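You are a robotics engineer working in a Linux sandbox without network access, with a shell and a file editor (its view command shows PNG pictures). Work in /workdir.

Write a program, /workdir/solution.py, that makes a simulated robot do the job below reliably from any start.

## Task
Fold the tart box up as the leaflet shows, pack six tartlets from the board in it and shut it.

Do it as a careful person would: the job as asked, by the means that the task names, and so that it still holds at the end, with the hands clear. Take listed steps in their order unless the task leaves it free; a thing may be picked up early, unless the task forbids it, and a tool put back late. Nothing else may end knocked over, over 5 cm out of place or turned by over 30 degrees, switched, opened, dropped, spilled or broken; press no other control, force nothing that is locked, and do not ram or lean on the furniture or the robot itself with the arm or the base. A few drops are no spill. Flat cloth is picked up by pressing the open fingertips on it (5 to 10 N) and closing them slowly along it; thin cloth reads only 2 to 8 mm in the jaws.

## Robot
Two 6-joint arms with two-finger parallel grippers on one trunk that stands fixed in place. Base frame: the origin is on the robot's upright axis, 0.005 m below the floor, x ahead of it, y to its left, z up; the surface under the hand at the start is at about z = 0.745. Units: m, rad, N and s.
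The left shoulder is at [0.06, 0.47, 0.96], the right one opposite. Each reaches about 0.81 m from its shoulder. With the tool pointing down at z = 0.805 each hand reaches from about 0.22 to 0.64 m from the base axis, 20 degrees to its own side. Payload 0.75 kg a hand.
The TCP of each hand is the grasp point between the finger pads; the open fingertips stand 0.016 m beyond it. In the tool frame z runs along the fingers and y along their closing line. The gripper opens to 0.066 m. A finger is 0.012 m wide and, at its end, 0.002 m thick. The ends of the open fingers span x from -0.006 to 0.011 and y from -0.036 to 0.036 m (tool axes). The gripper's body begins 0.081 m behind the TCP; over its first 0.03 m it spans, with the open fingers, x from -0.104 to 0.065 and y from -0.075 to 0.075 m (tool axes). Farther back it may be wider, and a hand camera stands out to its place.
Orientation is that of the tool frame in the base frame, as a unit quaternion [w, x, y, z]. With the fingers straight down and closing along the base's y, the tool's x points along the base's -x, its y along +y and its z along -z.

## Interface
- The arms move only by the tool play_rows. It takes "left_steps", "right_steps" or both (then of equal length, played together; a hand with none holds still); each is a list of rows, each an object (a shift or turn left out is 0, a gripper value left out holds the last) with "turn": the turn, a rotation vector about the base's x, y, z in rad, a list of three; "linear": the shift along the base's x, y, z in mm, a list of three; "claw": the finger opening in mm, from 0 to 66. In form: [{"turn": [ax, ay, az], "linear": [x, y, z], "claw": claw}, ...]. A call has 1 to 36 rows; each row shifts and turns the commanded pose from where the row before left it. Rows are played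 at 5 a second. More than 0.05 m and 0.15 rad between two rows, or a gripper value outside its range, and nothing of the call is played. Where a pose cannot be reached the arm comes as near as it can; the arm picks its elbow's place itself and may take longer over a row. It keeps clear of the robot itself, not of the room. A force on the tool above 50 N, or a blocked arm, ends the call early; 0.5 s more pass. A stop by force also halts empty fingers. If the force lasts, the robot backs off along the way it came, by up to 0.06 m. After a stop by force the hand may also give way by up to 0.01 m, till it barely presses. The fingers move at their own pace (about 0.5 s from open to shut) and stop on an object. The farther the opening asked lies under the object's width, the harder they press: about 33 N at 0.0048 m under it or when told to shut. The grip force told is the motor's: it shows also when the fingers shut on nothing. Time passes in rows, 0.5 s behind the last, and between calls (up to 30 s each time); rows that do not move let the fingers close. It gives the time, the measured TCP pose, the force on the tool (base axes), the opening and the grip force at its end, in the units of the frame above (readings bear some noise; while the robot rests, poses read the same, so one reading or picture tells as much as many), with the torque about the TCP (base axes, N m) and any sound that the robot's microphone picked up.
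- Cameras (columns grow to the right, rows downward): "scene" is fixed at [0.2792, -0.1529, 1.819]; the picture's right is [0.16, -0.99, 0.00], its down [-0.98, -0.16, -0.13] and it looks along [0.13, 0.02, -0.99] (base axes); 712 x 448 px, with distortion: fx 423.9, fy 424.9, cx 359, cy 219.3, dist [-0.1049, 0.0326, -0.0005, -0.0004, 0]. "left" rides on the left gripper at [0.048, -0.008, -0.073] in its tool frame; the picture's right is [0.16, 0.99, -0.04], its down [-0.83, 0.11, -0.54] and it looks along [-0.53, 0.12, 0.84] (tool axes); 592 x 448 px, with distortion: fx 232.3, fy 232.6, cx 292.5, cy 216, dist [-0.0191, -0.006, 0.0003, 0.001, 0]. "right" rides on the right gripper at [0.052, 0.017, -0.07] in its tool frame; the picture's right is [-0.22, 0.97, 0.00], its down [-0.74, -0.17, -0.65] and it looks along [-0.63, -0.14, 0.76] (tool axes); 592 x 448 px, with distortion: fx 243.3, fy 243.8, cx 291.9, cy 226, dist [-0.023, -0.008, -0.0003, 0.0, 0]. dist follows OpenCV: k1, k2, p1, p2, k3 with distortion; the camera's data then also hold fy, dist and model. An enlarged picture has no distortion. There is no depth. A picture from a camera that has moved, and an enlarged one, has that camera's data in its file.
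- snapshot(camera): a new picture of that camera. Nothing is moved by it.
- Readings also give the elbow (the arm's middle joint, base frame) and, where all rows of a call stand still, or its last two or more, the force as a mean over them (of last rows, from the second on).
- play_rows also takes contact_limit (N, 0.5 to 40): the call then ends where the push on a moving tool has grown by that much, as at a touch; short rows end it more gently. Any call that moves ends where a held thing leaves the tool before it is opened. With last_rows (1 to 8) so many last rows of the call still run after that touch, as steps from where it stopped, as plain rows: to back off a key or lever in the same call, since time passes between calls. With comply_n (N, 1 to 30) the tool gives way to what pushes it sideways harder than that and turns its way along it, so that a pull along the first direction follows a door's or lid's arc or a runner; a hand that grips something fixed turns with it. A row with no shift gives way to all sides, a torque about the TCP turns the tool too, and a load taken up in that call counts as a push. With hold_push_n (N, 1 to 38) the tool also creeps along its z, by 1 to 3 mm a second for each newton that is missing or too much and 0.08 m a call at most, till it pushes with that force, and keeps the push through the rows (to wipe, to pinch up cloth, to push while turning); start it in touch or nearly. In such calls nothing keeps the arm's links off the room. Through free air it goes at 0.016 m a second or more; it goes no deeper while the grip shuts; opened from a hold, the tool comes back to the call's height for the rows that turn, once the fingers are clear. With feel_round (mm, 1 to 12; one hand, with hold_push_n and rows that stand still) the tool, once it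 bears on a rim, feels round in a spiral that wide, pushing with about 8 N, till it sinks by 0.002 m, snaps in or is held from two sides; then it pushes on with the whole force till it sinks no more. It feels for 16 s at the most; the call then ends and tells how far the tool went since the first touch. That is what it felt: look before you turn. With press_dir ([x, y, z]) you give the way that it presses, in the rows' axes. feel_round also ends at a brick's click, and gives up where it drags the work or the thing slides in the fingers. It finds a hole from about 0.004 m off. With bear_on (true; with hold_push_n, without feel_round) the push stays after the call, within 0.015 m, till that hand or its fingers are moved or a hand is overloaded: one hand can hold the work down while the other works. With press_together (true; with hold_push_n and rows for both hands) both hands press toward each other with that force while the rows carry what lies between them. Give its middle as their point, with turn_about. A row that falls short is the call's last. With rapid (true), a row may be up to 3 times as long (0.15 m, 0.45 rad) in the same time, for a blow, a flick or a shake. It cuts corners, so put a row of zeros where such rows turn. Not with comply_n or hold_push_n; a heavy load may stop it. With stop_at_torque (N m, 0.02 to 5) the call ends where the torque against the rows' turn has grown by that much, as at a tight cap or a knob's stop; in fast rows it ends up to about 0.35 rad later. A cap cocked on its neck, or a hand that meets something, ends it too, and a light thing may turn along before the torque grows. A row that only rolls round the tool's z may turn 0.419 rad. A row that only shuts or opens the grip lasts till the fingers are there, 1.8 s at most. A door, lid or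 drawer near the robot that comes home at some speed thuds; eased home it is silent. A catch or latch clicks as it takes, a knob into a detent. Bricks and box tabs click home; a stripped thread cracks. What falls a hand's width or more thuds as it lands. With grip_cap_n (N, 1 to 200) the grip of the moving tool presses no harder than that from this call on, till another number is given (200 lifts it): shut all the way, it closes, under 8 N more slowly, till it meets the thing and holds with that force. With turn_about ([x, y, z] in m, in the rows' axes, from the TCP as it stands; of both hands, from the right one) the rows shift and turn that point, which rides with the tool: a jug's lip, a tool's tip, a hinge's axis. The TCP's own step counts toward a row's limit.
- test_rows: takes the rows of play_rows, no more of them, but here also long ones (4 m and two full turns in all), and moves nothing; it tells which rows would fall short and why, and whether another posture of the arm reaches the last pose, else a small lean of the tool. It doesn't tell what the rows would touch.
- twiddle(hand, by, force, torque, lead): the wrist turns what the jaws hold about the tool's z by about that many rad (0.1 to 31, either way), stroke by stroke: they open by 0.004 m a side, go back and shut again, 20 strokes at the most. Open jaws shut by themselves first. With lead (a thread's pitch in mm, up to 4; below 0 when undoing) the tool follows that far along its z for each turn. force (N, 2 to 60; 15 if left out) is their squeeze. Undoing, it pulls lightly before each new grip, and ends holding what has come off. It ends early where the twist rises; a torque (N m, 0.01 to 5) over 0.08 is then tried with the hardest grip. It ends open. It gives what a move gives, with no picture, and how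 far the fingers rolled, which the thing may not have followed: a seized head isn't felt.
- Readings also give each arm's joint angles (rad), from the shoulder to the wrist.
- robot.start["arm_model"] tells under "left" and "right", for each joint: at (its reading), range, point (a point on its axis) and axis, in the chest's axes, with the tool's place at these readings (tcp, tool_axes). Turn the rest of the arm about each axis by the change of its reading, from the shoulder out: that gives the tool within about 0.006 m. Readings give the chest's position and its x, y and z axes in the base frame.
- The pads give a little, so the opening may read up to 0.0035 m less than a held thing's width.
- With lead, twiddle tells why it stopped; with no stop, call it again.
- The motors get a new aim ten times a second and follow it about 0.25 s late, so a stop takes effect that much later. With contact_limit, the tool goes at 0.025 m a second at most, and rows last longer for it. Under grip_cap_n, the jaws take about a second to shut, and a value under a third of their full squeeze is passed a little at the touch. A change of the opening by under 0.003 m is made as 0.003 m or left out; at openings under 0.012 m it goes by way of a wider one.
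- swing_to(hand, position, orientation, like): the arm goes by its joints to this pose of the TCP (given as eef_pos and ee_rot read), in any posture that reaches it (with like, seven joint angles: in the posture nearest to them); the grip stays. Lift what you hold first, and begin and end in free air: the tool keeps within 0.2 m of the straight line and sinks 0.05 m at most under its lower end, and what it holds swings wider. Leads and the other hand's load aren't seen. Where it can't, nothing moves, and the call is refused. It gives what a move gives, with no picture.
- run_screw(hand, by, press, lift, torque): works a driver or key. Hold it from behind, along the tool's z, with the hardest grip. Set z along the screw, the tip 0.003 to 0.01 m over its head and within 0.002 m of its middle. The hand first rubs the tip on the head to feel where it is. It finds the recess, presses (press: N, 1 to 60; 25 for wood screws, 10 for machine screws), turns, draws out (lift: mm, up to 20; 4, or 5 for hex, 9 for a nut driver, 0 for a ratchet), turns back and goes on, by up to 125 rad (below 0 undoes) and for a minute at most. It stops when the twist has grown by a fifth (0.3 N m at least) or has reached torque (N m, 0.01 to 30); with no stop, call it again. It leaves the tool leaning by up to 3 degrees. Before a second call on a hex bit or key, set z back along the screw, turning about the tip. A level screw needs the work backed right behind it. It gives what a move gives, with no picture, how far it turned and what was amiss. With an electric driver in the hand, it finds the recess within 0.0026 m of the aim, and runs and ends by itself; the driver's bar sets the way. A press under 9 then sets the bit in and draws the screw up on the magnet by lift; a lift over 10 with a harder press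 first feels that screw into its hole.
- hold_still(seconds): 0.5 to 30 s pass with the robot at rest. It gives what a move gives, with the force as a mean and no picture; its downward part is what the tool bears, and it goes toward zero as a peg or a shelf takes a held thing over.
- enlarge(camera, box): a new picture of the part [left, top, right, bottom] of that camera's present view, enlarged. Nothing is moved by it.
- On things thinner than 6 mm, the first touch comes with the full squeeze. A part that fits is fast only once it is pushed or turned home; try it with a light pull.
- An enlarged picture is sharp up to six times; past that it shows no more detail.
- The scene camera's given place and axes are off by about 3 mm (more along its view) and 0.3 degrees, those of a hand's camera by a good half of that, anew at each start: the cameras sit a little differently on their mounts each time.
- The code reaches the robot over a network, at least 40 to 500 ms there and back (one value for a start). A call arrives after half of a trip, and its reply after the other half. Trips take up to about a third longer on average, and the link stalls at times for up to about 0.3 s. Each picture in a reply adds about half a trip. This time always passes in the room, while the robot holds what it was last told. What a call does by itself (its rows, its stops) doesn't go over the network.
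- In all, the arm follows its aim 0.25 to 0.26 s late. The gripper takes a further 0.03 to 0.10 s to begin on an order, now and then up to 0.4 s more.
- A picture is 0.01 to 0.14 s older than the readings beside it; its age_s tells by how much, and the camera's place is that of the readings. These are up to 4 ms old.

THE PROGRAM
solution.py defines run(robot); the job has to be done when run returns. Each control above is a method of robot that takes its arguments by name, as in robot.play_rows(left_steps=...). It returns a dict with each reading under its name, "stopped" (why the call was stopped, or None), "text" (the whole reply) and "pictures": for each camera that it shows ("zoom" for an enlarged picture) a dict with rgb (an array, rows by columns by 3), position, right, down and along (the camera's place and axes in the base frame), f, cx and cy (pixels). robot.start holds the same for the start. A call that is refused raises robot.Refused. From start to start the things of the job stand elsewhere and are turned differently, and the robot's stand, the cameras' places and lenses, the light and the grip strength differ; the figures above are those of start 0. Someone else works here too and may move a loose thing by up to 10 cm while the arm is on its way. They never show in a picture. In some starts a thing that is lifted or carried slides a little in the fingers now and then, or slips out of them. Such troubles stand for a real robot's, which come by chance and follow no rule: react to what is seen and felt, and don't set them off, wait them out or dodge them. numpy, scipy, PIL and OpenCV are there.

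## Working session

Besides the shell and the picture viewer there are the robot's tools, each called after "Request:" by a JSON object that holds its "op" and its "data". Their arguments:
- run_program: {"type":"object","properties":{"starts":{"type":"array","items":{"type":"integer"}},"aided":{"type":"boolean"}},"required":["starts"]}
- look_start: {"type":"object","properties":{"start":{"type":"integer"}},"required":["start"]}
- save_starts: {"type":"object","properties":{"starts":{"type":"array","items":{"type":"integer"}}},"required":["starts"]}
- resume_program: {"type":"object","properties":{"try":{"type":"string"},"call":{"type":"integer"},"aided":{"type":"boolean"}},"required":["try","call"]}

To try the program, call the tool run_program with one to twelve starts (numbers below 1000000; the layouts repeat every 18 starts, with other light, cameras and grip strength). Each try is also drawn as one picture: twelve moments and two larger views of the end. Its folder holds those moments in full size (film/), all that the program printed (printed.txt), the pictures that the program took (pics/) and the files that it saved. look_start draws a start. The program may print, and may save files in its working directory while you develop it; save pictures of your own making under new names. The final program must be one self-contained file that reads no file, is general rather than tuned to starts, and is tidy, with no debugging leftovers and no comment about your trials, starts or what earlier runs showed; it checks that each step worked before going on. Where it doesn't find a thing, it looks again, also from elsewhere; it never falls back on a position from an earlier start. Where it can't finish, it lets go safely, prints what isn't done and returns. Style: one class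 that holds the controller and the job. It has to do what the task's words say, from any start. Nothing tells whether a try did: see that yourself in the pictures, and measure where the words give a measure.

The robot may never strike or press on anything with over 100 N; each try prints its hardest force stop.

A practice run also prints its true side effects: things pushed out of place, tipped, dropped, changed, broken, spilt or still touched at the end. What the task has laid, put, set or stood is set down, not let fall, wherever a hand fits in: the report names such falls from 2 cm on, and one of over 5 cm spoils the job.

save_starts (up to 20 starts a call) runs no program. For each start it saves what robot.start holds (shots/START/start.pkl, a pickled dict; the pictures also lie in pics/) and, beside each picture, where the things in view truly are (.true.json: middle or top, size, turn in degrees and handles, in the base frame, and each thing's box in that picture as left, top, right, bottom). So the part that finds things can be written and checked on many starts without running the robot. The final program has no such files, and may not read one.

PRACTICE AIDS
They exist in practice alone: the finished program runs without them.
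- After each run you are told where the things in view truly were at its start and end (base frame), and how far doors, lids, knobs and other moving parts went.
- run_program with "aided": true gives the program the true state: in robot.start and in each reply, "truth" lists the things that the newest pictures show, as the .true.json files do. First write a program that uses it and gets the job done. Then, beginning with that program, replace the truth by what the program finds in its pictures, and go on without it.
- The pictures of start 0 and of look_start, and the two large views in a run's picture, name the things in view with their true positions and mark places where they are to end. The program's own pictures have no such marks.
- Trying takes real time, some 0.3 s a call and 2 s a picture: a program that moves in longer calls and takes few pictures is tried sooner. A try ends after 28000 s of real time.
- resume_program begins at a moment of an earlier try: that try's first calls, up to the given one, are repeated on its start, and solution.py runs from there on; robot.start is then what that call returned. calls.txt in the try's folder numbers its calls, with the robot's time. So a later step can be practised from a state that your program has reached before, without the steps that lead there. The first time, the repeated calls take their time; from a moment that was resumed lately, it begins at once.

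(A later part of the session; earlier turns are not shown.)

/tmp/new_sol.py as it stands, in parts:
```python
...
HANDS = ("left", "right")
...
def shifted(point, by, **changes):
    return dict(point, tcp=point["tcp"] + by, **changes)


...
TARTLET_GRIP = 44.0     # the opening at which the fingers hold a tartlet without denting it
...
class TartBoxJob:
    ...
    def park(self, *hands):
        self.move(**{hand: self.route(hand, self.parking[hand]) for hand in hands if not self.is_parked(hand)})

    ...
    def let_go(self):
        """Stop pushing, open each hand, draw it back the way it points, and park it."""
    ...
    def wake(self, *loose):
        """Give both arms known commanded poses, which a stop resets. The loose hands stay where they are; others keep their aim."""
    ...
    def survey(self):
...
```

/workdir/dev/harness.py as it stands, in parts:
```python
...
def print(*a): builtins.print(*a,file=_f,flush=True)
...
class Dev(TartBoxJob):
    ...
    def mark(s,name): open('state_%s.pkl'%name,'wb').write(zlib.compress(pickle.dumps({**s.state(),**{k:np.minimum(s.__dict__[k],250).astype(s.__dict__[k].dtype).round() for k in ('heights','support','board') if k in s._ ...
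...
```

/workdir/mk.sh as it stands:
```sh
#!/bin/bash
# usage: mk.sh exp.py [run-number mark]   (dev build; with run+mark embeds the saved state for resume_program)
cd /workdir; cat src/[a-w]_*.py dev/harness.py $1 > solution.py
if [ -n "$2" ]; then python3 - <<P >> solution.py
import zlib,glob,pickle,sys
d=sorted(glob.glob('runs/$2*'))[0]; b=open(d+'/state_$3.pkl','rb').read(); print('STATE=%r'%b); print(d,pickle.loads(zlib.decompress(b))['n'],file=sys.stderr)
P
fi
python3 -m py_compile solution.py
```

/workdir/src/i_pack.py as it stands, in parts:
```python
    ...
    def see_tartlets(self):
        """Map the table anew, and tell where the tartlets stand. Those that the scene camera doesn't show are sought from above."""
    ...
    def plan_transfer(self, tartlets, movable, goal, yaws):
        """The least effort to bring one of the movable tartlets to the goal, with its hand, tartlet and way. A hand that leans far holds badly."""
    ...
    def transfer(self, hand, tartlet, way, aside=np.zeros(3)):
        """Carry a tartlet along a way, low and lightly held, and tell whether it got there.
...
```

```bash
cd /workdir && grep -n -B1 -A6 "TARTLET_GRIPS" runs/155_start312/solution.py | cut -c1-190 | head -60; for d in runs/155_*; do echo "$d $(grep '^holds' $d/out.txt | awk '{printf "%s/%s ",$(NF-1),$NF}' | cut -c1-150)"; done; grep -rl "broken" runs/155_* runs/156_* 2>/dev/null | head; for d in runs/156_*; do echo $d; sed -n '/^STATE=None/,$p' $d/solution.py | tail -n +11 | cut -c1-200 | head -30; break; done; for d in runs/162_* runs/161_* runs/157_*; do echo "$d min gap $(grep '^holds ' $d/out.txt | awk -v n=$d '{g=(n~/157_/)?$(NF-1):$(NF-2); f=(n~/157_/)?$NF:$(NF-1); if(m==""||g<m)m=g; s+=f; c++} END{print m, "mean force", s/c}')"; done
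```

```text
336-FILLING_FIT = 0.63      # a round shape that fits worse is no tartlet
337:TARTLET_GRIPS = (44.0, 40.5, 37.0)      # the openings at which the fingers hold a firm, a soft and a very soft tartlet
338-CARRY_HEIGHT = 64.0     # of a tartlet's foot, which just clears the walls
339-SEATS = np.array([(x, y, CARD) for x in (0, 56, -56) for y in (33, -31)])
340-PLINTH_EDGE, PLINTH_TOP = 181.0, 875.0
341-BEYOND_REACH = 1000.0
342-HARDEST_PUSH = 41.0     # N, as the motors feel it
343-HAND_HULL = np.array([(x, y, z) for x, half, z in ((3, 36, 16), (-18, 22, -38), (24, 22, -38), (-25, 70, -75), (25, 70, -75), (-25, 70, -115),
--
1562-        """Close on a tartlet just so far that it is held, which leaves no dent. Returns that opening."""
1563:        for claw in TARTLET_GRIPS:
1564-            self.move(**{hand: [dict(grasp, claw=claw)] * 8}, grip_cap_n=2)
1565-            force = np.mean([self.reading[hand + "_grip_force"], self.call("hold_still", seconds=0.5)[hand + "_grip_force"]])
1566-            print("grip", claw, round(self.gap(hand), 1), round(force, 2))  # DEV
1567-            if force > 1.3 or self.gap(hand) > claw + 1.5:
1568-                break
1569-        return claw
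runs/155_start301 36.9/0.2 37.1/0.1 37.1/0.9 40.8/1.8 40.8/1.6 44.0/0.7 44.0/1.0 44.4/1.3 44.4/0.6 41.3/2.1 41.3/1.9 44.2/0.9 44.2/0.9 42.5/1.4 42.5/1.5 44.0/1.4 44.0/0
runs/155_start309 42.4/1.6 42.4/0.8 38.5/1.7 38.5/1.1 42.6/1.6 42.6/1.2 37.1/0.8 37.1/1.2 41.3/1.2 41.3/1.5 44.1/0.2 44.1/1.4 44.1/0.5 
runs/155_start312 40.7/0.9 40.7/0.7 38.9/1.3 38.9/1.6 37.4/1.2 37.4/0.9 35.9/0.0 39.7/1.3 39.7/0.9 40.5/1.7 40.5/0.8 40.5/1.0 40.1/0.0 42.6/0.6 41.2/0.0 41.6/0.7 41.6/1
runs/155_start315 37.4/1.9 37.4/1.3 40.6/1.3 38.0/3.2 40.8/1.8 40.8/2.1 40.8/1.8 40.8/1.7 41.3/1.4 41.3/1.7 40.6/1.9 40.6/1.5 37.2/1.5 37.2/1.6 
runs/155_start317 44.4/1.2 44.4/1.1 43.9/1.1 43.9/1.4 42.3/1.7 42.3/1.5 42.8/2.2 42.8/1.0 42.3/2.3 42.3/2.0 43.7/0.0 40.0/2.6 40.0/2.4 
runs/155_start318 44.6/1.7 44.6/2.0 43.8/0.8 43.8/1.1 44.6/2.1 44.6/2.1 43.8/0.1 43.8/0.0 43.8/0.0 44.0/0.0 44.0/0.0 44.0/0.1 46.0/1.6 46.0/1.4 45.8/1.2 45.8/1.6 45.2/2
runs/155_start319 40.7/2.3 40.7/2.1 41.8/1.9 41.8/1.8 42.9/1.6 42.9/1.5 42.9/1.8 42.9/1.9 41.4/2.4 41.4/2.7 40.7/2.2 40.7/2.6 41.4/2.4 41.4/2.6 44.1/0.2 44.1/0.7 41.4/1
runs/155_start320 44.8/3.8 44.8/3.1 45.8/1.6 45.8/2.3 44.8/3.4 44.8/3.3 43.2/5.2 43.2/4.7 47.0/2.3 47.0/1.7 45.8/2.6 45.8/2.5 
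runs/155_start321 44.9/3.1 44.9/2.5 44.9/3.5 44.8/2.4 44.8/2.9 45.8/1.0 45.8/1.3 44.8/1.9 44.8/2.0 44.8/2.5 44.8/2.1 44.9/2.8 44.9/2.9 
runs/155_start322 44.8/1.6 44.3/0.0 40.5/1.1 40.5/1.2 41.0/2.4 41.0/2.3 42.9/1.5 43.7/1.2 43.5/1.3 43.5/1.1 44.8/1.5 44.8/0.7 43.2/2.0 43.2/2.3 
runs/155_start323 44.3/1.0 44.5/1.7 44.7/1.6 44.7/1.7 46.5/0.7 46.5/1.2 44.3/1.7 44.3/1.7 41.9/1.8 41.9/2.4 43.9/0.9 43.9/1.1 41.3/1.8 41.3/1.4 
runs/155_start324 45.4/2.4 45.4/2.4 46.1/1.8 46.1/2.0 45.7/2.0 45.7/1.8 45.0/2.1 45.0/2.2 45.7/2.3 45.7/2.5 45.0/2.3 45.4/2.6 
runs/156_start301
AIDED=False
def exp(g):
    global GRIP_DEPTH
    g.wake(*HANDS); g.survey(); g.mark('cal'); g.quiet=True
    for k in range(24):
        GRIP_DEPTH=(9.5,13.5)[k%2]
        if k%4==0 or not ok:
            g.park(*HANDS); T=g.see_tartlets()
            order=np.linalg.norm(T[:,:2]-GRID[g.board>0].mean(0),axis=1).argsort()
            for j in np.roll(order[:3],k//4):
                plan=g.plan_transfer(T,np.arange(len(T))==j,T[j],range(0,360,30))
                if plan: break
        plan=g.plan_transfer(T,np.arange(len(T))==j,T[j],range(0,360,30))
        ok=g.transfer(*plan); print('RES',GRIP_DEPTH,int(ok))
runs/162_start312 min gap 42.2 mean force 0.352174
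runs/162_start330 min gap 43.2 mean force 1.884
runs/162_start409 min gap 43.2 mean force 2.18889
runs/162_start412 min gap 42.2 mean force 0.683333
runs/162_start413 min gap 43.9 mean force 0.795
runs/162_start414 min gap 44.4 mean force 2.4
runs/162_start415 min gap 44.2 mean force 1.59231
runs/162_start416 min gap 42.9 mean force 1.86154
runs/161_start312 min gap 42.4 mean force 0.480952
runs/161_start403 min gap 42.4 mean force 1
runs/161_start405 min gap 43.2 mean force 2.8
runs/161_start406 min gap 43.0 mean force 1.79167
runs/161_start409 min gap 43.4 mean force 3.14
runs/161_start411 min gap 43.7 mean force 0.3
runs/161_start412 min gap 42.4 mean force 0.669231
runs/161_start413 min gap 42.6 mean force 0.788889
runs/157_start312 min gap 43.0 mean force 0.219298
runs/157_start325 min gap 42.9 mean force 1.63333
runs/157_start326 min gap 44.4 mean force 1.88462
runs/157_start327 min gap 42.8 mean force 1.3
runs/157_start328 min gap 43.8 mean force 0.442105
runs/157_start329 min gap 46.0 mean force 3.175
runs/157_start330 min gap 43.9 mean force 2.06667
runs/157_start331 min gap 44.0 mean force 2.35
runs/157_start332 min gap 42.9 mean force 1.45833
runs/157_start333 min gap 42.2 mean force 0.8
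runs/157_start334 min gap 43.6 mean force 2.79231
runs/157_start335 min gap 43.8 mean force 1.1
```

```bash
cd /workdir && cat > dev/x11.py <<'E'
AIDED=False; TARTLET_GRIP=42.0
def exp(g):
    g.wake(*HANDS); g.survey(); g.mark('back'); g.quiet=True
    for k in range(12):
        g.park(*HANDS); T=g.see_tartlets(); T=T[T[:,1].argsort()]
        for j in np.roll(np.arange(len(T)),k):
            plan=g.plan_transfer(T,np.arange(len(T))==j,T[j],range(0,360,30))[1]
            if plan: break
        h,t,way=plan
        try: ok=g.transfer(h,t,way[:2]+[shifted(way[1],X*50),shifted(way[1],X*-30)]+way[2:]); print('RES',int(ok))
        except Trouble as e: print('T',e); g.let_go()
E
./mk.sh dev/x11.py && echo built
```

```text
built
```

Request:
{"op": "run_program", "data": {"starts": [312,411,328,412,413,333,301,309,315,322], "aided": true}}

```text
start 312: the program ran to its end; ended at 550 s after 327 calls; force stops 0; side effects: none; picture: runs/163_start312/film.png
truly, at the start (base frame, m): tart box middle [0.462, 0.301, 0.735], turned -6.0 degrees; tartlet middle [0.402, -0.023, 0.757], turned 88.0 degrees; tart box inside top [0.462, 0.302, 0.737], turned -6.0 degrees; tartlet middle [0.363, -0.078, 0.757], turned 148.0 degrees; tartlet middle [0.385, -0.172, 0.757], turned -105.0 degrees; tartlet middle [0.499, -0.056, 0.757], turned 116.0 degrees; tartlet middle [0.438, -0.12, 0.757], turned 15.0 degrees; tartlet middle [0.33, -0.142, 0.757], turned 54.0 degrees; tart box left front ear middle [0.332, 0.201, 0.735], turned to -0.0 degrees (shut 90.0, open 0.0); tart box front wall middle [0.451, 0.191, 0.735], turned to -0.0 degrees (shut 90.0, open 0.0); tart box wall top middle [0.449, 0.164, 0.735], turned to -0.0 degrees (shut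 90.0, open 0.0); board middle [0.396, -0.104, 0.74], turned 142.0 degrees; tart box inner wall middle [0.446, 0.138, 0.735], turned to 0.0 degrees (shut 90.0, open 0.0); tart box left side middle [0.342, 0.312, 0.735], turned to 0.0 degrees (shut 90.0, open 0.0); tart box right front ear middle [0.57, 0.177, 0.735], turned to -0.0 degrees (shut 90.0, open 0.0); tart box left back ear middle [0.353, 0.422, 0.735], turned to 0.0 degrees (shut 90.0, open 0.0)
truly, at the end (base frame, m): tart box middle [0.462, 0.301, 0.735], turned -6.0 degrees; tartlet middle [0.387, -0.173, 0.757], turned -103.0 degrees; tart box inside top [0.462, 0.302, 0.737], turned -6.0 degrees; tartlet middle [0.397, -0.027, 0.757], turned 73.0 degrees; tartlet middle [0.364, -0.077, 0.757], turned 151.0 degrees; tartlet middle [0.437, -0.121, 0.757], turned 2.0 degrees; tartlet middle [0.436, -0.058, 0.757], turned 108.0 degrees; tartlet middle [0.331, -0.141, 0.757], turned 56.0 degrees; board middle [0.396, -0.104, 0.74], turned 142.0 degrees; tart box inner wall middle [0.446, 0.138, 0.735], turned to 0.0 degrees (shut 90.0, open 0.0); tart box left lid wing middle [0.374, 0.529, 0.735], turned to 0.0 degrees (shut 90.0, open 0.0); tart box wall top middle [0.449, 0.164, 0.735], turned to -0.0 degrees (shut 90.0, open 0.0); tart box left front ear middle [0.332, 0.201, 0.735], turned to -0.0 degrees (shut 90.0, open 0.0); tart box front wall middle [0.451, 0.191, 0.735], turned to -0.0 degrees (shut 90.0, open 0.0); tart box lid flap middle [0.493, 0.615, 0.735], turned to 0.0 degrees (shut 90.0, open 0.0); tart box left back ear middle [0.353, 0.422, 0.735], turned to 0.0 degrees (shut 90.0, open 0.0)
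truly, parts that move: tart box left front ear turns from 90 (shut) to 0 (open) degrees: -0 at the start, -0 to -0 on the way, -0 at the end; tart box front wall turns from 90 (shut) to 0 (open) degrees: -0 at the start, -0 to -0 on the way, -0 at the end; tart box wall top turns from 90 (shut) to 0 (open) degrees: -0 at the start, -0 to -0 on the way, -0 at the end; tart box inner wall turns from 90 (shut) to 0 (open) degrees: 0 at the start, 0 to 0 on the way, 0 at the end; tart box left side turns from 90 (shut) to 0 (open) degrees: 0 at the start, 0 to 0 on the way, 0 at the end; tart box right front ear turns from 90 (shut) to 0 (open) degrees: -0 at the start, -0 to -0 on the way, -0 at the end; tart box left back ear turns from 90 (shut) to 0 (open) degrees: 0 at the start, 0 to 0 on the way, 0 at the end; tart box left lid wing turns from 90 (shut) to 0 (open) degrees: 0 at the start, 0 to 0 on the way, 0 at the end

start 411: the program ran to its end; ended at 485 s after 327 calls; force stops 0; side effects: none; picture: runs/163_start411/film.png
truly, at the start (base frame, m): tart box middle [0.407, 0.137, 0.733], turned -8.0 degrees; tartlet middle [0.531, -0.232, 0.755], turned -52.0 degrees; tart box inside top [0.408, 0.139, 0.735], turned -8.0 degrees; tartlet middle [0.598, -0.152, 0.755], turned 95.0 degrees; tartlet middle [0.498, -0.154, 0.755], turned -68.0 degrees; tartlet middle [0.621, -0.256, 0.755], turned 143.0 degrees; tartlet middle [0.533, -0.092, 0.755], turned 136.0 degrees; tartlet middle [0.664, -0.208, 0.755], turned -11.0 degrees; tart box left front ear middle [0.273, 0.042, 0.733], turned to -0.0 degrees (shut 90.0, open 0.0); tart box left side middle [0.288, 0.154, 0.733], turned to 0.0 degrees (shut 90.0, open 0.0);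 tart box front wall middle [0.392, 0.028, 0.733], turned to -0.0 degrees (shut 90.0, open 0.0); tart box wall top middle [0.389, 0.001, 0.733], turned to -0.0 degrees (shut 90.0, open 0.0); tart box inner wall middle [0.385, -0.025, 0.733], turned to 0.0 degrees (shut 90.0, open 0.0); board middle [0.584, -0.193, 0.738], turned -130.0 degrees; tart box left back ear middle [0.303, 0.262, 0.733], turned to 0.0 degrees (shut 90.0, open 0.0); tart box right front ear middle [0.511, 0.01, 0.733], turned to -0.0 degrees (shut 90.0, open 0.0)
truly, at the end (base frame, m): tart box middle [0.407, 0.137, 0.733], turned -8.0 degrees; tartlet middle [0.534, -0.093, 0.755], turned 135.0 degrees; tart box inside top [0.408, 0.139, 0.735], turned -8.0 degrees; tartlet middle [0.598, -0.153, 0.755], turned 91.0 degrees; tartlet middle [0.495, -0.154, 0.755], turned -71.0 degrees; tartlet middle [0.527, -0.233, 0.755], turned -55.0 degrees; tartlet middle [0.615, -0.257, 0.755], turned 143.0 degrees; tartlet middle [0.66, -0.209, 0.755], turned -42.0 degrees; board middle [0.586, -0.193, 0.738], turned -129.0 degrees; tart box right front ear middle [0.511, 0.01, 0.733], turned to -0.0 degrees (shut 90.0, open 0.0); tart box inner wall middle [0.385, -0.025, 0.733], turned to 0.0 degrees (shut 90.0, open 0.0); tart box wall top middle [0.389, 0.001, 0.733], turned to -0.0 degrees (shut 90.0, open 0.0); tart box front wall middle [0.392, 0.028, 0.733], turned to -0.0 degrees (shut 90.0, open 0.0); tart box right side middle [0.526, 0.121, 0.733], turned to 0.0 degrees (shut 90.0, open 0.0); tart box left front ear middle [0.273, 0.042, 0.733], turned to -0.0 degrees (shut 90.0, open 0.0); tart box lid flap middle [0.45, 0.45, 0.733], turned to 0.0 degrees (shut 90.0, open 0.0)
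truly, parts that move: tart box left front ear turns from 90 (shut) to 0 (open) degrees: -0 at the start, -0 to -0 on the way, -0 at the end; tart box left side turns from 90 (shut) to 0 (open) degrees: 0 at the start, 0 to 0 on the way, 0 at the end; tart box front wall turns from 90 (shut) to 0 (open) degrees: -0 at the start, -0 to -0 on the way, -0 at the end; tart box wall top turns from 90 (shut) to 0 (open) degrees: -0 at the start, -0 to -0 on the way, -0 at the end; tart box inner wall turns from 90 (shut) to 0 (open) degrees: 0 at the start, 0 to 0 on the way, 0 at the end; tart box left back ear turns from 90 (shut) to 0 (open) degrees: 0 at the start, 0 to 0 on the way, 0 at the end; tart box right front ear turns from 90 (shut) to 0 (open) degrees: -0 at the start, -0 to -0 on the way, -0 at the end; tart box lid flap turns from 90 (shut) to 0 (open) degrees: 0 at the start, 0 to 0 on the way, 0 at the end

start 328: the program ran to its end; ended at 653 s after 368 calls; force stops 0; side effects: none; picture: runs/163_start328/film.png
truly, at the start (base frame, m): tart box middle [0.302, 0.248, 0.744], turned 10.0 degrees; tartlet middle [0.395, -0.201, 0.765], turned 38.0 degrees; tart box inside top [0.302, 0.25, 0.745], turned 10.0 degrees; tartlet middle [0.413, -0.115, 0.765], turned 165.0 degrees; tartlet middle [0.329, -0.15, 0.765], turned 87.0 degrees; tartlet middle [0.358, 0.02, 0.765], turned -49.0 degrees; tartlet middle [0.442, -0.004, 0.765], turned 171.0 degrees; tartlet middle [0.354, -0.091, 0.765], turned 77.0 degrees; board middle [0.384, -0.094, 0.748], turned -12.0 degrees; tart box front wall middle [0.322, 0.14, 0.744], turned to -0.0 degrees (shut 90.0, open 0.0); tart box wall top middle [0.327, 0.113, 0.744], turned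 to -0.0 degrees (shut 90.0, open 0.0); tart box inner wall middle [0.331, 0.087, 0.744], turned to 0.0 degrees (shut 90.0, open 0.0); tart box left front ear middle [0.204, 0.116, 0.744], turned to -0.0 degrees (shut 90.0, open 0.0); tart box right front ear middle [0.44, 0.159, 0.744], turned to -0.0 degrees (shut 90.0, open 0.0); tart box left side middle [0.184, 0.226, 0.744], turned to 0.0 degrees (shut 90.0, open 0.0); tart box right side middle [0.42, 0.27, 0.744], turned to 0.0 degrees (shut 90.0, open 0.0)
truly, at the end (base frame, m): tart box middle [0.302, 0.248, 0.744], turned 10.0 degrees; tartlet middle [0.402, -0.198, 0.765], turned 39.0 degrees; tart box inside top [0.302, 0.25, 0.745], turned 10.0 degrees; tartlet middle [0.355, 0.021, 0.765], turned -54.0 degrees; tartlet middle [0.444, -0.005, 0.765], turned 166.0 degrees; tartlet middle [0.354, -0.09, 0.765], turned 63.0 degrees; tartlet middle [0.419, -0.111, 0.765], turned 168.0 degrees; tartlet middle [0.33, -0.148, 0.765], turned 87.0 degrees; board middle [0.384, -0.097, 0.748], turned -13.0 degrees; tart box inner wall middle [0.331, 0.087, 0.744], turned to 0.0 degrees (shut 90.0, open 0.0); tart box lid flap middle [0.245, 0.559, 0.744], turned to 0.0 degrees (shut 90.0, open 0.0); tart box wall top middle [0.327, 0.113, 0.744], turned to -0.0 degrees (shut 90.0, open 0.0); tart box front wall middle [0.322, 0.14, 0.744], turned to -0.0 degrees (shut 90.0, open 0.0); tart box left front ear middle [0.204, 0.116, 0.744], turned to -0.0 degrees (shut 90.0, open 0.0); tart box lid middle [0.263, 0.46, 0.744], turned to 0.0 degrees (shut 90.0, open 0.0); tart box right front ear middle [0.44, 0.159, 0.744], turned to -0.0 degrees (shut 90.0, open 0.0)
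truly, parts that move: tart box front wall turns from 90 (shut) to 0 (open) degrees: -0 at the start, -0 to -0 on the way, -0 at the end; tart box wall top turns from 90 (shut) to 0 (open) degrees: -0 at the start, -0 to -0 on the way, -0 at the end; tart box inner wall turns from 90 (shut) to 0 (open) degrees: 0 at the start, 0 to 0 on the way, 0 at the end; tart box left front ear turns from 90 (shut) to 0 (open) degrees: -0 at the start, -0 to -0 on the way, -0 at the end; tart box right front ear turns from 90 (shut) to 0 (open) degrees: -0 at the start, -0 to -0 on the way, -0 at the end; tart box left side turns from 90 (shut) to 0 (open) degrees: 0 at the start, 0 to 0 on the way, 0 at the end; tart box right side turns from 90 (shut) to 0 (open) degrees: 0 at the start, 0 to 0 on the way, 0 at the end; tart box lid flap turns from 90 (shut) to 0 (open) degrees: 0 at the start, 0 to 0 on the way, 0 at the end

start 412: the program ran to its end; ended at 545 s after 331 calls; force stops 0; side effects: tartlet broken; picture: runs/163_start412/film.png
truly, at the start (base frame, m): tart box middle [0.372, 0.431, 0.75], turned -5.0 degrees; tartlet middle [0.435, -0.114, 0.771], turned -11.0 degrees; tart box inside top [0.372, 0.433, 0.752], turned -5.0 degrees; tartlet middle [0.513, -0.052, 0.771], turned 74.0 degrees; tartlet middle [0.328, -0.144, 0.771], turned -139.0 degrees; tartlet middle [0.299, -0.076, 0.771], turned 89.0 degrees; tartlet middle [0.463, 0.014, 0.771], turned -50.0 degrees; tartlet middle [0.399, -0.009, 0.771], turned -6.0 degrees; board middle [0.41, -0.069, 0.755], turned -65.0 degrees; tart box inner wall middle [0.358, 0.268, 0.75], turned to 0.0 degrees (shut 90.0, open 0.0); tart box wall top middle [0.36, 0.294, 0.75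], turned to -0.0 degrees (shut 90.0, open 0.0); tart box front wall middle [0.362, 0.321, 0.75], turned to -0.0 degrees (shut 90.0, open 0.0); tart box left front ear middle [0.243, 0.329, 0.75], turned to -0.0 degrees (shut 90.0, open 0.0); tart box right front ear middle [0.482, 0.309, 0.75], turned to -0.0 degrees (shut 90.0, open 0.0); tart box left side middle [0.252, 0.441, 0.75], turned to 0.0 degrees (shut 90.0, open 0.0); tart box right side middle [0.491, 0.421, 0.75], turned to 0.0 degrees (shut 90.0, open 0.0)
truly, at the end (base frame, m): tart box middle [0.372, 0.431, 0.75], turned -5.0 degrees; tartlet middle [0.339, -0.129, 0.766], turned -140.0 degrees; tart box inside top [0.372, 0.433, 0.752], turned -5.0 degrees; tartlet middle [0.402, 0.002, 0.771], turned -5.0 degrees; tartlet middle [0.519, -0.039, 0.771], turned 75.0 degrees; tartlet middle [0.3, -0.061, 0.771], turned 90.0 degrees; tartlet middle [0.439, -0.102, 0.771], turned -11.0 degrees; tartlet middle [0.462, 0.021, 0.771], turned -64.0 degrees; board middle [0.413, -0.06, 0.755], turned -64.0 degrees; tart box left lid wing middle [0.28, 0.658, 0.75], turned to 0.0 degrees (shut 90.0, open 0.0); tart box left back ear middle [0.261, 0.55, 0.75], turned to 0.0 degrees (shut 90.0, open 0.0); tart box lid middle [0.389, 0.646, 0.75], turned to 0.0 degrees (shut 90.0, open 0.0); tart box back wall middle [0.381, 0.541, 0.75], turned to -0.0 degrees (shut 90.0, open 0.0); tart box lid flap middle [0.397, 0.746, 0.75], turned to 0.0 degrees (shut 90.0, open 0.0); tart box left side middle [0.252, 0.441, 0.75], turned to 0.0 degrees (shut 90.0, open 0.0); tart box right lid wing middle [0.499, 0.64, 0.75], turned to 0.0 degrees (shut 90.0, open 0.0)
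truly, parts that move: tart box inner wall turns from 90 (shut) to 0 (open) degrees: 0 at the start, 0 to 0 on the way, 0 at the end; tart box wall top turns from 90 (shut) to 0 (open) degrees: -0 at the start, -0 to -0 on the way, -0 at the end; tart box front wall turns from 90 (shut) to 0 (open) degrees: -0 at the start, -0 to -0 on the way, -0 at the end; tart box left front ear turns from 90 (shut) to 0 (open) degrees: -0 at the start, -0 to -0 on the way, -0 at the end; tart box right front ear turns from 90 (shut) to 0 (open) degrees: -0 at the start, -0 to -0 on the way, -0 at the end; tart box left side turns from 90 (shut) to 0 (open) degrees: 0 at the start, 0 to 0 on the way, 0 at the end; tart box right side turns from 90 (shut) to 0 (open) degrees: 0 at the start, 0 to 0 on the way, 0 at the end; tart box left lid wing turns from 90 (shut) to 0 (open) degrees: 0 at the start, 0 to 0 on the way, 0 at the end

start 413: the program ran to its end; ended at 531 s after 354 calls; force stops 0; side effects: none; picture: runs/163_start413/film.png
truly, at the start (base frame, m): tart box middle [0.432, 0.256, 0.732], turned 14.0 degrees; tartlet middle [0.551, 0.006, 0.753], turned -65.0 degrees; tart box inside top [0.432, 0.258, 0.734], turned 14.0 degrees; tartlet middle [0.366, -0.059, 0.753], turned -174.0 degrees; tartlet middle [0.399, -0.138, 0.753], turned -171.0 degrees; tartlet middle [0.558, -0.094, 0.753], turned 148.0 degrees; tartlet middle [0.477, -0.106, 0.753], turned -106.0 degrees; tartlet middle [0.448, -0.043, 0.753], turned 5.0 degrees; board middle [0.474, -0.059, 0.737], turned -71.0 degrees; tart box left side middle [0.316, 0.227, 0.732], turned to 0.0 degrees (shut 90.0, open 0.0); tart box left front ear middle [0.343, 0.118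, 0.732], turned to -0.0 degrees (shut 90.0, open 0.0); tart box front wall middle [0.459, 0.15, 0.732], turned to -0.0 degrees (shut 90.0, open 0.0); tart box left back ear middle [0.289, 0.333, 0.732], turned to 0.0 degrees (shut 90.0, open 0.0); tart box wall top middle [0.466, 0.123, 0.732], turned to -0.0 degrees (shut 90.0, open 0.0); tart box back wall middle [0.405, 0.363, 0.732], turned to -0.0 degrees (shut 90.0, open 0.0); tart box inner wall middle [0.472, 0.098, 0.732], turned to 0.0 degrees (shut 90.0, open 0.0)
truly, at the end (base frame, m): tart box middle [0.432, 0.256, 0.732], turned 14.0 degrees; tartlet middle [0.402, -0.136, 0.753], turned -169.0 degrees; tart box inside top [0.432, 0.258, 0.734], turned 14.0 degrees; tartlet middle [0.554, 0.005, 0.753], turned -63.0 degrees; tartlet middle [0.451, -0.036, 0.753], turned 4.0 degrees; tartlet middle [0.362, -0.06, 0.753], turned -169.0 degrees; tartlet middle [0.559, -0.089, 0.753], turned 150.0 degrees; tartlet middle [0.479, -0.102, 0.753], turned -109.0 degrees; board middle [0.474, -0.06, 0.737], turned -71.0 degrees; tart box inner wall middle [0.472, 0.098, 0.732], turned to 0.0 degrees (shut 90.0, open 0.0); tart box wall top middle [0.466, 0.123, 0.732], turned to -0.0 degrees (shut 90.0, open 0.0); tart box front wall middle [0.459, 0.15, 0.732], turned to -0.0 degrees (shut 90.0, open 0.0); tart box left front ear middle [0.343, 0.118, 0.732], turned to -0.0 degrees (shut 90.0, open 0.0); tart box right front ear middle [0.576, 0.177, 0.732], turned to -0.0 degrees (shut 90.0, open 0.0); tart box lid flap middle [0.354, 0.562, 0.732], turned to 0.0 degrees (shut 90.0, open 0.0); tart box left lid wing middle [0.271, 0.441, 0.732], turned to 0.0 degrees (shut 90.0, open 0.0)
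truly, parts that move: tart box left side turns from 90 (shut) to 0 (open) degrees: 0 at the start, 0 to 0 on the way, 0 at the end; tart box left front ear turns from 90 (shut) to 0 (open) degrees: -0 at the start, -0 to -0 on the way, -0 at the end; tart box front wall turns from 90 (shut) to 0 (open) degrees: -0 at the start, -0 to -0 on the way, -0 at the end; tart box left back ear turns from 90 (shut) to 0 (open) degrees: 0 at the start, 0 to 0 on the way, 0 at the end; tart box wall top turns from 90 (shut) to 0 (open) degrees: -0 at the start, -0 to -0 on the way, -0 at the end; tart box back wall turns from 90 (shut) to 0 (open) degrees: -0 at the start, -0 to -0 on the way, -0 at the end; tart box inner wall turns from 90 (shut) to 0 (open) degrees: 0 at the start, 0 to 0 on the way, 0 at the end; tart box lid flap turns from 90 (shut) to 0 (open) degrees: 0 at the start, 0 to 0 on the way, 0 at the end

start 333: the program ran to its end; ended at 606 s after 360 calls; force stops 0; side effects: none; picture: runs/163_start333/film.png
truly, at the start (base frame, m): tart box middle [0.326, 0.29, 0.748], turned 47.0 degrees; tartlet middle [0.468, -0.172, 0.77], turned -65.0 degrees; tart box inside top [0.325, 0.291, 0.75], turned 47.0 degrees; tartlet middle [0.392, -0.136, 0.77], turned -102.0 degrees; tartlet middle [0.35, 0.015, 0.77], turned 51.0 degrees; tartlet middle [0.444, 0.023, 0.77], turned 145.0 degrees; tartlet middle [0.36, -0.053, 0.77], turned -118.0 degrees; tartlet middle [0.455, -0.051, 0.77], turned -67.0 degrees; board middle [0.42, -0.068, 0.753], turned -177.0 degrees; tart box front wall middle [0.407, 0.214, 0.748], turned to -0.0 degrees (shut 90.0, open 0.0); tart box wall top middle [0.427, 0.196, 0.748], turned to -0.0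 degrees (shut 90.0, open 0.0); tart box left side middle [0.245, 0.201, 0.748], turned to 0.0 degrees (shut 90.0, open 0.0); tart box left front ear middle [0.327, 0.125, 0.748], turned to -0.0 degrees (shut 90.0, open 0.0); tart box inner wall middle [0.446, 0.178, 0.748], turned to 0.0 degrees (shut 90.0, open 0.0); tart box right side middle [0.408, 0.378, 0.748], turned to 0.0 degrees (shut 90.0, open 0.0); tart box right front ear middle [0.491, 0.301, 0.748], turned to -0.0 degrees (shut 90.0, open 0.0)
truly, at the end (base frame, m): tart box middle [0.326, 0.29, 0.748], turned 47.0 degrees; tartlet middle [0.462, -0.181, 0.77], turned -68.0 degrees; tart box inside top [0.325, 0.291, 0.75], turned 47.0 degrees; tartlet middle [0.444, 0.016, 0.77], turned 138.0 degrees; tartlet middle [0.455, -0.06, 0.77], turned -72.0 degrees; tartlet middle [0.385, -0.144, 0.77], turned -102.0 degrees; tartlet middle [0.359, -0.053, 0.77], turned -120.0 degrees; tartlet middle [0.354, 0.017, 0.77], turned 47.0 degrees; board middle [0.416, -0.074, 0.753], turned 180.0 degrees; tart box right lid wing middle [0.241, 0.519, 0.748], turned to 0.0 degrees (shut 90.0, open 0.0); tart box left front ear middle [0.327, 0.125, 0.748], turned to -0.0 degrees (shut 90.0, open 0.0); tart box right back ear middle [0.328, 0.452, 0.748], turned to 0.0 degrees (shut 90.0, open 0.0); tart box lid middle [0.169, 0.436, 0.748], turned to 0.0 degrees (shut 90.0, open 0.0); tart box inner wall middle [0.446, 0.178, 0.748], turned to 0.0 degrees (shut 90.0, open 0.0); tart box wall top middle [0.427, 0.196, 0.748], turned to -0.0 degrees (shut 90.0, open 0.0); tart box front wall middle [0.407, 0.214, 0.748], turned to -0.0 degrees (shut 90.0, open 0.0)
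truly, parts that move: tart box front wall turns from 90 (shut) to 0 (open) degrees: -0 at the start, -0 to -0 on the way, -0 at the end; tart box wall top turns from 90 (shut) to 0 (open) degrees: -0 at the start, -0 to -0 on the way, -0 at the end; tart box left side turns from 90 (shut) to 0 (open) degrees: 0 at the start, 0 to 0 on the way, 0 at the end; tart box left front ear turns from 90 (shut) to 0 (open) degrees: -0 at the start, -0 to -0 on the way, -0 at the end; tart box inner wall turns from 90 (shut) to 0 (open) degrees: 0 at the start, 0 to 0 on the way, 0 at the end; tart box right side turns from 90 (shut) to 0 (open) degrees: 0 at the start, 0 to 0 on the way, 0 at the end; tart box right front ear turns from 90 (shut) to 0 (open) degrees: -0 at the start, -0 to -0 on the way, -0 at the end; tart box right lid wing turns from 90 (shut) to 0 (open) degrees: 0 at the start, 0 to 0 on the way, 0 at the end

start 301: the program ran to its end; ended at 655 s after 321 calls; force stops 0; side effects: none; picture: runs/163_start301/film.png
truly, at the start (base frame, m): tart box middle [0.41, 0.185, 0.734], turned 2.0 degrees; tartlet middle [0.46, -0.077, 0.755], turned -155.0 degrees; tart box inside top [0.41, 0.186, 0.736], turned 2.0 degrees; tartlet middle [0.536, -0.173, 0.755], turned 121.0 degrees; tartlet middle [0.547, -0.06, 0.755], turned 45.0 degrees; tartlet middle [0.446, -0.147, 0.755], turned -62.0 degrees; tartlet middle [0.377, -0.162, 0.755], turned -76.0 degrees; tartlet middle [0.396, -0.04, 0.755], turned -115.0 degrees; tart box left front ear middle [0.294, 0.068, 0.734], turned to -0.0 degrees (shut 90.0, open 0.0); tart box left side middle [0.29, 0.18, 0.734], turned to 0.0 degrees (shut 90.0, open 0.0); tart box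 front wall middle [0.414, 0.075, 0.734], turned to -0.0 degrees (shut 90.0, open 0.0); tart box wall top middle [0.415, 0.048, 0.734], turned to -0.0 degrees (shut 90.0, open 0.0); tart box inner wall middle [0.416, 0.021, 0.734], turned to 0.0 degrees (shut 90.0, open 0.0); board middle [0.462, -0.109, 0.739], turned -98.0 degrees; tart box left back ear middle [0.286, 0.29, 0.734], turned to 0.0 degrees (shut 90.0, open 0.0); tart box back wall middle [0.406, 0.295, 0.734], turned to -0.0 degrees (shut 90.0, open 0.0)
truly, at the end (base frame, m): tart box middle [0.411, 0.2, 0.734], turned 1.0 degrees; tartlet middle [0.402, -0.039, 0.755], turned -114.0 degrees; tart box inside top [0.411, 0.202, 0.736], turned 1.0 degrees; tartlet middle [0.46, -0.069, 0.755], turned -158.0 degrees; tartlet middle [0.448, -0.141, 0.755], turned -94.0 degrees; tartlet middle [0.381, -0.154, 0.755], turned -79.0 degrees; tartlet middle [0.533, -0.17, 0.755], turned 124.0 degrees; tartlet middle [0.556, -0.061, 0.755], turned 39.0 degrees; board middle [0.468, -0.098, 0.739], turned -100.0 degrees; tart box inner wall middle [0.415, 0.037, 0.734], turned to 0.0 degrees (shut 90.0, open 0.0); tart box wall top middle [0.414, 0.063, 0.734], turned to 0.0 degrees (shut 90.0, open 0.0); tart box front wall middle [0.413, 0.09, 0.734], turned to -0.0 degrees (shut 90.0, open 0.0); tart box left front ear middle [0.294, 0.085, 0.734], turned to 0.0 degrees (shut 90.0, open 0.0); tart box right front ear middle [0.534, 0.091, 0.734], turned to 0.0 degrees (shut 90.0, open 0.0); tart box lid flap middle [0.404, 0.516, 0.734], turned to 0.0 degrees (shut 90.0, open 0.0); tart box left lid wing middle [0.296, 0.416, 0.734], turned to 0.0 degrees (shut 90.0, open 0.0)
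truly, parts that move: tart box left front ear turns from 90 (shut) to 0 (open) degrees: -0 at the start, -0 to -0 on the way, 0 at the end; tart box left side turns from 90 (shut) to 0 (open) degrees: 0 at the start, 0 to 0 on the way, -0 at the end; tart box front wall turns from 90 (shut) to 0 (open) degrees: -0 at the start, -0 to -0 on the way, -0 at the end; tart box wall top turns from 90 (shut) to 0 (open) degrees: -0 at the start, -0 to -0 on the way, 0 at the end; tart box inner wall turns from 90 (shut) to 0 (open) degrees: 0 at the start, 0 to 0 on the way, 0 at the end; tart box left back ear turns from 90 (shut) to 0 (open) degrees: 0 at the start, 0 to 0 on the way, 0 at the end; tart box back wall turns from 90 (shut) to 0 (open) degrees: -0 at the start, -0 to -0 on the way, -0 at the end; tart box lid flap turns from 90 (shut) to 0 (open) degrees: 0 at the start, 0 to 0 on the way, 0 at the end

start 309: the program ran to its end; ended at 512 s after 321 calls; force stops 0; side effects: none; picture: runs/163_start309/film.png
truly, at the start (base frame, m): tart box middle [0.477, 0.079, 0.749], turned -29.0 degrees; tartlet middle [0.32, -0.295, 0.77], turned -119.0 degrees; tart box inside top [0.477, 0.08, 0.751], turned -29.0 degrees; tartlet middle [0.516, -0.2, 0.77], turned 80.0 degrees; tartlet middle [0.324, -0.182, 0.77], turned -155.0 degrees; tartlet middle [0.397, -0.282, 0.77], turned 29.0 degrees; tartlet middle [0.413, -0.222, 0.77], turned -170.0 degrees; tartlet middle [0.501, -0.28, 0.77], turned 15.0 degrees; board middle [0.411, -0.25, 0.754], turned 87.0 degrees; tart box left front ear middle [0.317, 0.04, 0.749], turned to -0.0 degrees (shut 90.0, open 0.0); tart box left side middle [0.372, 0.138, 0.749], turned to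 0.0 degrees (shut 90.0, open 0.0); tart box front wall middle [0.422, -0.017, 0.749], turned to -0.0 degrees (shut 90.0, open 0.0); tart box wall top middle [0.409, -0.041, 0.749], turned to -0.0 degrees (shut 90.0, open 0.0); tart box inner wall middle [0.396, -0.064, 0.749], turned to 0.0 degrees (shut 90.0, open 0.0); tart box left back ear middle [0.426, 0.233, 0.749], turned to 0.0 degrees (shut 90.0, open 0.0); tart box right front ear middle [0.526, -0.078, 0.749], turned to -0.0 degrees (shut 90.0, open 0.0)
truly, at the end (base frame, m): tart box middle [0.477, 0.079, 0.749], turned -29.0 degrees; tartlet middle [0.323, -0.288, 0.77], turned -123.0 degrees; tart box inside top [0.477, 0.08, 0.751], turned -29.0 degrees; tartlet middle [0.332, -0.177, 0.77], turned -154.0 degrees; tartlet middle [0.518, -0.195, 0.77], turned 79.0 degrees; tartlet middle [0.461, -0.216, 0.77], turned -169.0 degrees; tartlet middle [0.5, -0.269, 0.77], turned 13.0 degrees; tartlet middle [0.397, -0.278, 0.77], turned 34.0 degrees; board middle [0.412, -0.244, 0.754], turned 87.0 degrees; tart box inner wall middle [0.396, -0.064, 0.749], turned to 0.0 degrees (shut 90.0, open 0.0); tart box right front ear middle [0.526, -0.078, 0.749], turned to -0.0 degrees (shut 90.0, open 0.0); tart box wall top middle [0.409, -0.041, 0.749], turned to -0.0 degrees (shut 90.0, open 0.0); tart box front wall middle [0.422, -0.017, 0.749], turned to -0.0 degrees (shut 90.0, open 0.0); tart box left front ear middle [0.317, 0.04, 0.749], turned to -0.0 degrees (shut 90.0, open 0.0); tart box right side middle [0.581, 0.019, 0.749], turned to 0.0 degrees (shut 90.0, open 0.0); tart box left side middle [0.372, 0.138, 0.749], turned to 0.0 degrees (shut 90.0, open 0.0)
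truly, parts that move: tart box left front ear turns from 90 (shut) to 0 (open) degrees: -0 at the start, -0 to -0 on the way, -0 at the end; tart box left side turns from 90 (shut) to 0 (open) degrees: 0 at the start, 0 to 0 on the way, 0 at the end; tart box front wall turns from 90 (shut) to 0 (open) degrees: -0 at the start, -0 to -0 on the way, -0 at the end; tart box wall top turns from 90 (shut) to 0 (open) degrees: -0 at the start, -0 to -0 on the way, -0 at the end; tart box inner wall turns from 90 (shut) to 0 (open) degrees: 0 at the start, 0 to 0 on the way, 0 at the end; tart box left back ear turns from 90 (shut) to 0 (open) degrees: 0 at the start, 0 to 0 on the way, 0 at the end; tart box right front ear turns from 90 (shut) to 0 (open) degrees: -0 at the start, -0 to -0 on the way, -0 at the end; tart box left lid wing turns from 90 (shut) to 0 (open) degrees: 0 at the start, 0 to 0 on the way, 0 at the end

start 315: the program ran to its end; ended at 553 s after 338 calls; force stops 0; side effects: none; picture: runs/163_start315/film.png
truly, at the start (base frame, m): tart box middle [0.326, 0.29, 0.748], turned 47.0 degrees; tartlet middle [0.468, -0.172, 0.77], turned -65.0 degrees; tart box inside top [0.325, 0.291, 0.75], turned 47.0 degrees; tartlet middle [0.392, -0.136, 0.77], turned -102.0 degrees; tartlet middle [0.35, 0.015, 0.77], turned 51.0 degrees; tartlet middle [0.444, 0.023, 0.77], turned 145.0 degrees; tartlet middle [0.36, -0.053, 0.77], turned -118.0 degrees; tartlet middle [0.455, -0.051, 0.77], turned -67.0 degrees; tart box front wall middle [0.407, 0.214, 0.748], turned to -0.0 degrees (shut 90.0, open 0.0); tart box wall top middle [0.427, 0.196, 0.748], turned to -0.0 degrees (shut 90.0, open 0.0); tart box inner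 wall middle [0.446, 0.178, 0.748], turned to 0.0 degrees (shut 90.0, open 0.0); tart box left front ear middle [0.327, 0.125, 0.748], turned to -0.0 degrees (shut 90.0, open 0.0); tart box left side middle [0.245, 0.201, 0.748], turned to 0.0 degrees (shut 90.0, open 0.0); tart box right front ear middle [0.49, 0.301, 0.748], turned to -0.0 degrees (shut 90.0, open 0.0); tart box right side middle [0.408, 0.378, 0.748], turned to 0.0 degrees (shut 90.0, open 0.0); tart box back wall middle [0.246, 0.365, 0.748], turned to -0.0 degrees (shut 90.0, open 0.0)
truly, at the end (base frame, m): tart box middle [0.326, 0.29, 0.748], turned 47.0 degrees; tartlet middle [0.466, -0.171, 0.77], turned -63.0 degrees; tart box inside top [0.325, 0.291, 0.75], turned 47.0 degrees; tartlet middle [0.442, 0.021, 0.77], turned 140.0 degrees; tartlet middle [0.35, 0.011, 0.77], turned 49.0 degrees; tartlet middle [0.452, -0.047, 0.77], turned -69.0 degrees; tartlet middle [0.359, -0.053, 0.77], turned -118.0 degrees; tartlet middle [0.391, -0.135, 0.77], turned -101.0 degrees; board middle [0.418, -0.067, 0.753], turned -177.0 degrees; tart box left front ear middle [0.327, 0.125, 0.748], turned to -0.0 degrees (shut 90.0, open 0.0); tart box right lid wing middle [0.241, 0.519, 0.748], turned to 0.0 degrees (shut 90.0, open 0.0); tart box inner wall middle [0.446, 0.178, 0.748], turned to 0.0 degrees (shut 90.0, open 0.0); tart box lid middle [0.169, 0.436, 0.748], turned to 0.0 degrees (shut 90.0, open 0.0); tart box right back ear middle [0.328, 0.452, 0.748], turned to 0.0 degrees (shut 90.0, open 0.0); tart box wall top middle [0.427, 0.196, 0.748], turned to -0.0 degrees (shut 90.0, open 0.0); tart box front wall middle [0.407, 0.214, 0.748], turned to -0.0 degrees (shut 90.0, open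 0.0)
truly, parts that move: tart box front wall turns from 90 (shut) to 0 (open) degrees: -0 at the start, -0 to -0 on the way, -0 at the end; tart box wall top turns from 90 (shut) to 0 (open) degrees: -0 at the start, -0 to -0 on the way, -0 at the end; tart box inner wall turns from 90 (shut) to 0 (open) degrees: 0 at the start, 0 to 0 on the way, 0 at the end; tart box left front ear turns from 90 (shut) to 0 (open) degrees: -0 at the start, -0 to -0 on the way, -0 at the end; tart box left side turns from 90 (shut) to 0 (open) degrees: 0 at the start, 0 to 0 on the way, 0 at the end; tart box right front ear turns from 90 (shut) to 0 (open) degrees: -0 at the start, -0 to -0 on the way, -0 at the end; tart box right side turns from 90 (shut) to 0 (open) degrees: 0 at the start, 0 to 0 on the way, 0 at the end; tart box back wall turns from 90 (shut) to 0 (open) degrees: -0 at the start, -0 to -0 on the way, -0 at the end

start 322: the program ran to its end; ended at 497 s after 312 calls; force stops 0; side effects: tartlet broken; picture: runs/163_start322/film.png
truly, at the start (base frame, m): tart box middle [0.372, 0.431, 0.75], turned -5.0 degrees; tartlet middle [0.435, -0.114, 0.771], turned -11.0 degrees; tart box inside top [0.372, 0.433, 0.752], turned -5.0 degrees; tartlet middle [0.513, -0.052, 0.771], turned 74.0 degrees; tartlet middle [0.328, -0.144, 0.771], turned -139.0 degrees; tartlet middle [0.299, -0.076, 0.771], turned 89.0 degrees; tartlet middle [0.463, 0.014, 0.771], turned -50.0 degrees; tartlet middle [0.399, -0.009, 0.771], turned -6.0 degrees; board middle [0.41, -0.069, 0.755], turned -65.0 degrees; tart box inner wall middle [0.358, 0.268, 0.75], turned to 0.0 degrees (shut 90.0, open 0.0); tart box wall top middle [0.36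, 0.294, 0.75], turned to -0.0 degrees (shut 90.0, open 0.0); tart box front wall middle [0.362, 0.321, 0.75], turned to -0.0 degrees (shut 90.0, open 0.0); tart box left front ear middle [0.243, 0.329, 0.75], turned to -0.0 degrees (shut 90.0, open 0.0); tart box right front ear middle [0.482, 0.309, 0.75], turned to -0.0 degrees (shut 90.0, open 0.0); tart box left side middle [0.252, 0.441, 0.75], turned to 0.0 degrees (shut 90.0, open 0.0); tart box right side middle [0.491, 0.421, 0.75], turned to 0.0 degrees (shut 90.0, open 0.0)
truly, at the end (base frame, m): tart box middle [0.372, 0.431, 0.75], turned -5.0 degrees; tartlet middle [0.328, -0.137, 0.771], turned -139.0 degrees; tart box inside top [0.372, 0.433, 0.752], turned -5.0 degrees; tartlet middle [0.402, -0.005, 0.771], turned -10.0 degrees; tartlet middle [0.514, -0.041, 0.771], turned 57.0 degrees; tartlet middle [0.438, -0.109, 0.771], turned -11.0 degrees; tartlet middle [0.487, 0.02, 0.771], turned -109.0 degrees; tartlet middle [0.36, -0.07, 0.771], turned 89.0 degrees; board middle [0.41, -0.063, 0.755], turned -65.0 degrees; tart box left lid wing middle [0.28, 0.658, 0.75], turned to 0.0 degrees (shut 90.0, open 0.0); tart box left back ear middle [0.261, 0.55, 0.75], turned to 0.0 degrees (shut 90.0, open 0.0); tart box lid middle [0.389, 0.646, 0.75], turned to 0.0 degrees (shut 90.0, open 0.0); tart box back wall middle [0.381, 0.541, 0.75], turned to -0.0 degrees (shut 90.0, open 0.0); tart box lid flap middle [0.397, 0.746, 0.75], turned to 0.0 degrees (shut 90.0, open 0.0); tart box left side middle [0.252, 0.441, 0.75], turned to 0.0 degrees (shut 90.0, open 0.0); tart box right lid wing middle [0.499, 0.64, 0.75], turned to 0.0 degrees (shut 90.0, open 0.0)
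truly, parts that move: tart box inner wall turns from 90 (shut) to 0 (open) degrees: 0 at the start, 0 to 0 on the way, 0 at the end; tart box wall top turns from 90 (shut) to 0 (open) degrees: -0 at the start, -0 to -0 on the way, -0 at the end; tart box front wall turns from 90 (shut) to 0 (open) degrees: -0 at the start, -0 to -0 on the way, -0 at the end; tart box left front ear turns from 90 (shut) to 0 (open) degrees: -0 at the start, -0 to -0 on the way, -0 at the end; tart box right front ear turns from 90 (shut) to 0 (open) degrees: -0 at the start, -0 to -0 on the way, -0 at the end; tart box left side turns from 90 (shut) to 0 (open) degrees: 0 at the start, 0 to 0 on the way, 0 at the end; tart box right side turns from 90 (shut) to 0 (open) degrees: 0 at the start, 0 to 0 on the way, 0 at the end; tart box left lid wing turns from 90 (shut) to 0 (open) degrees: 0 at the start, 0 to 0 on the way, 0 at the end
```

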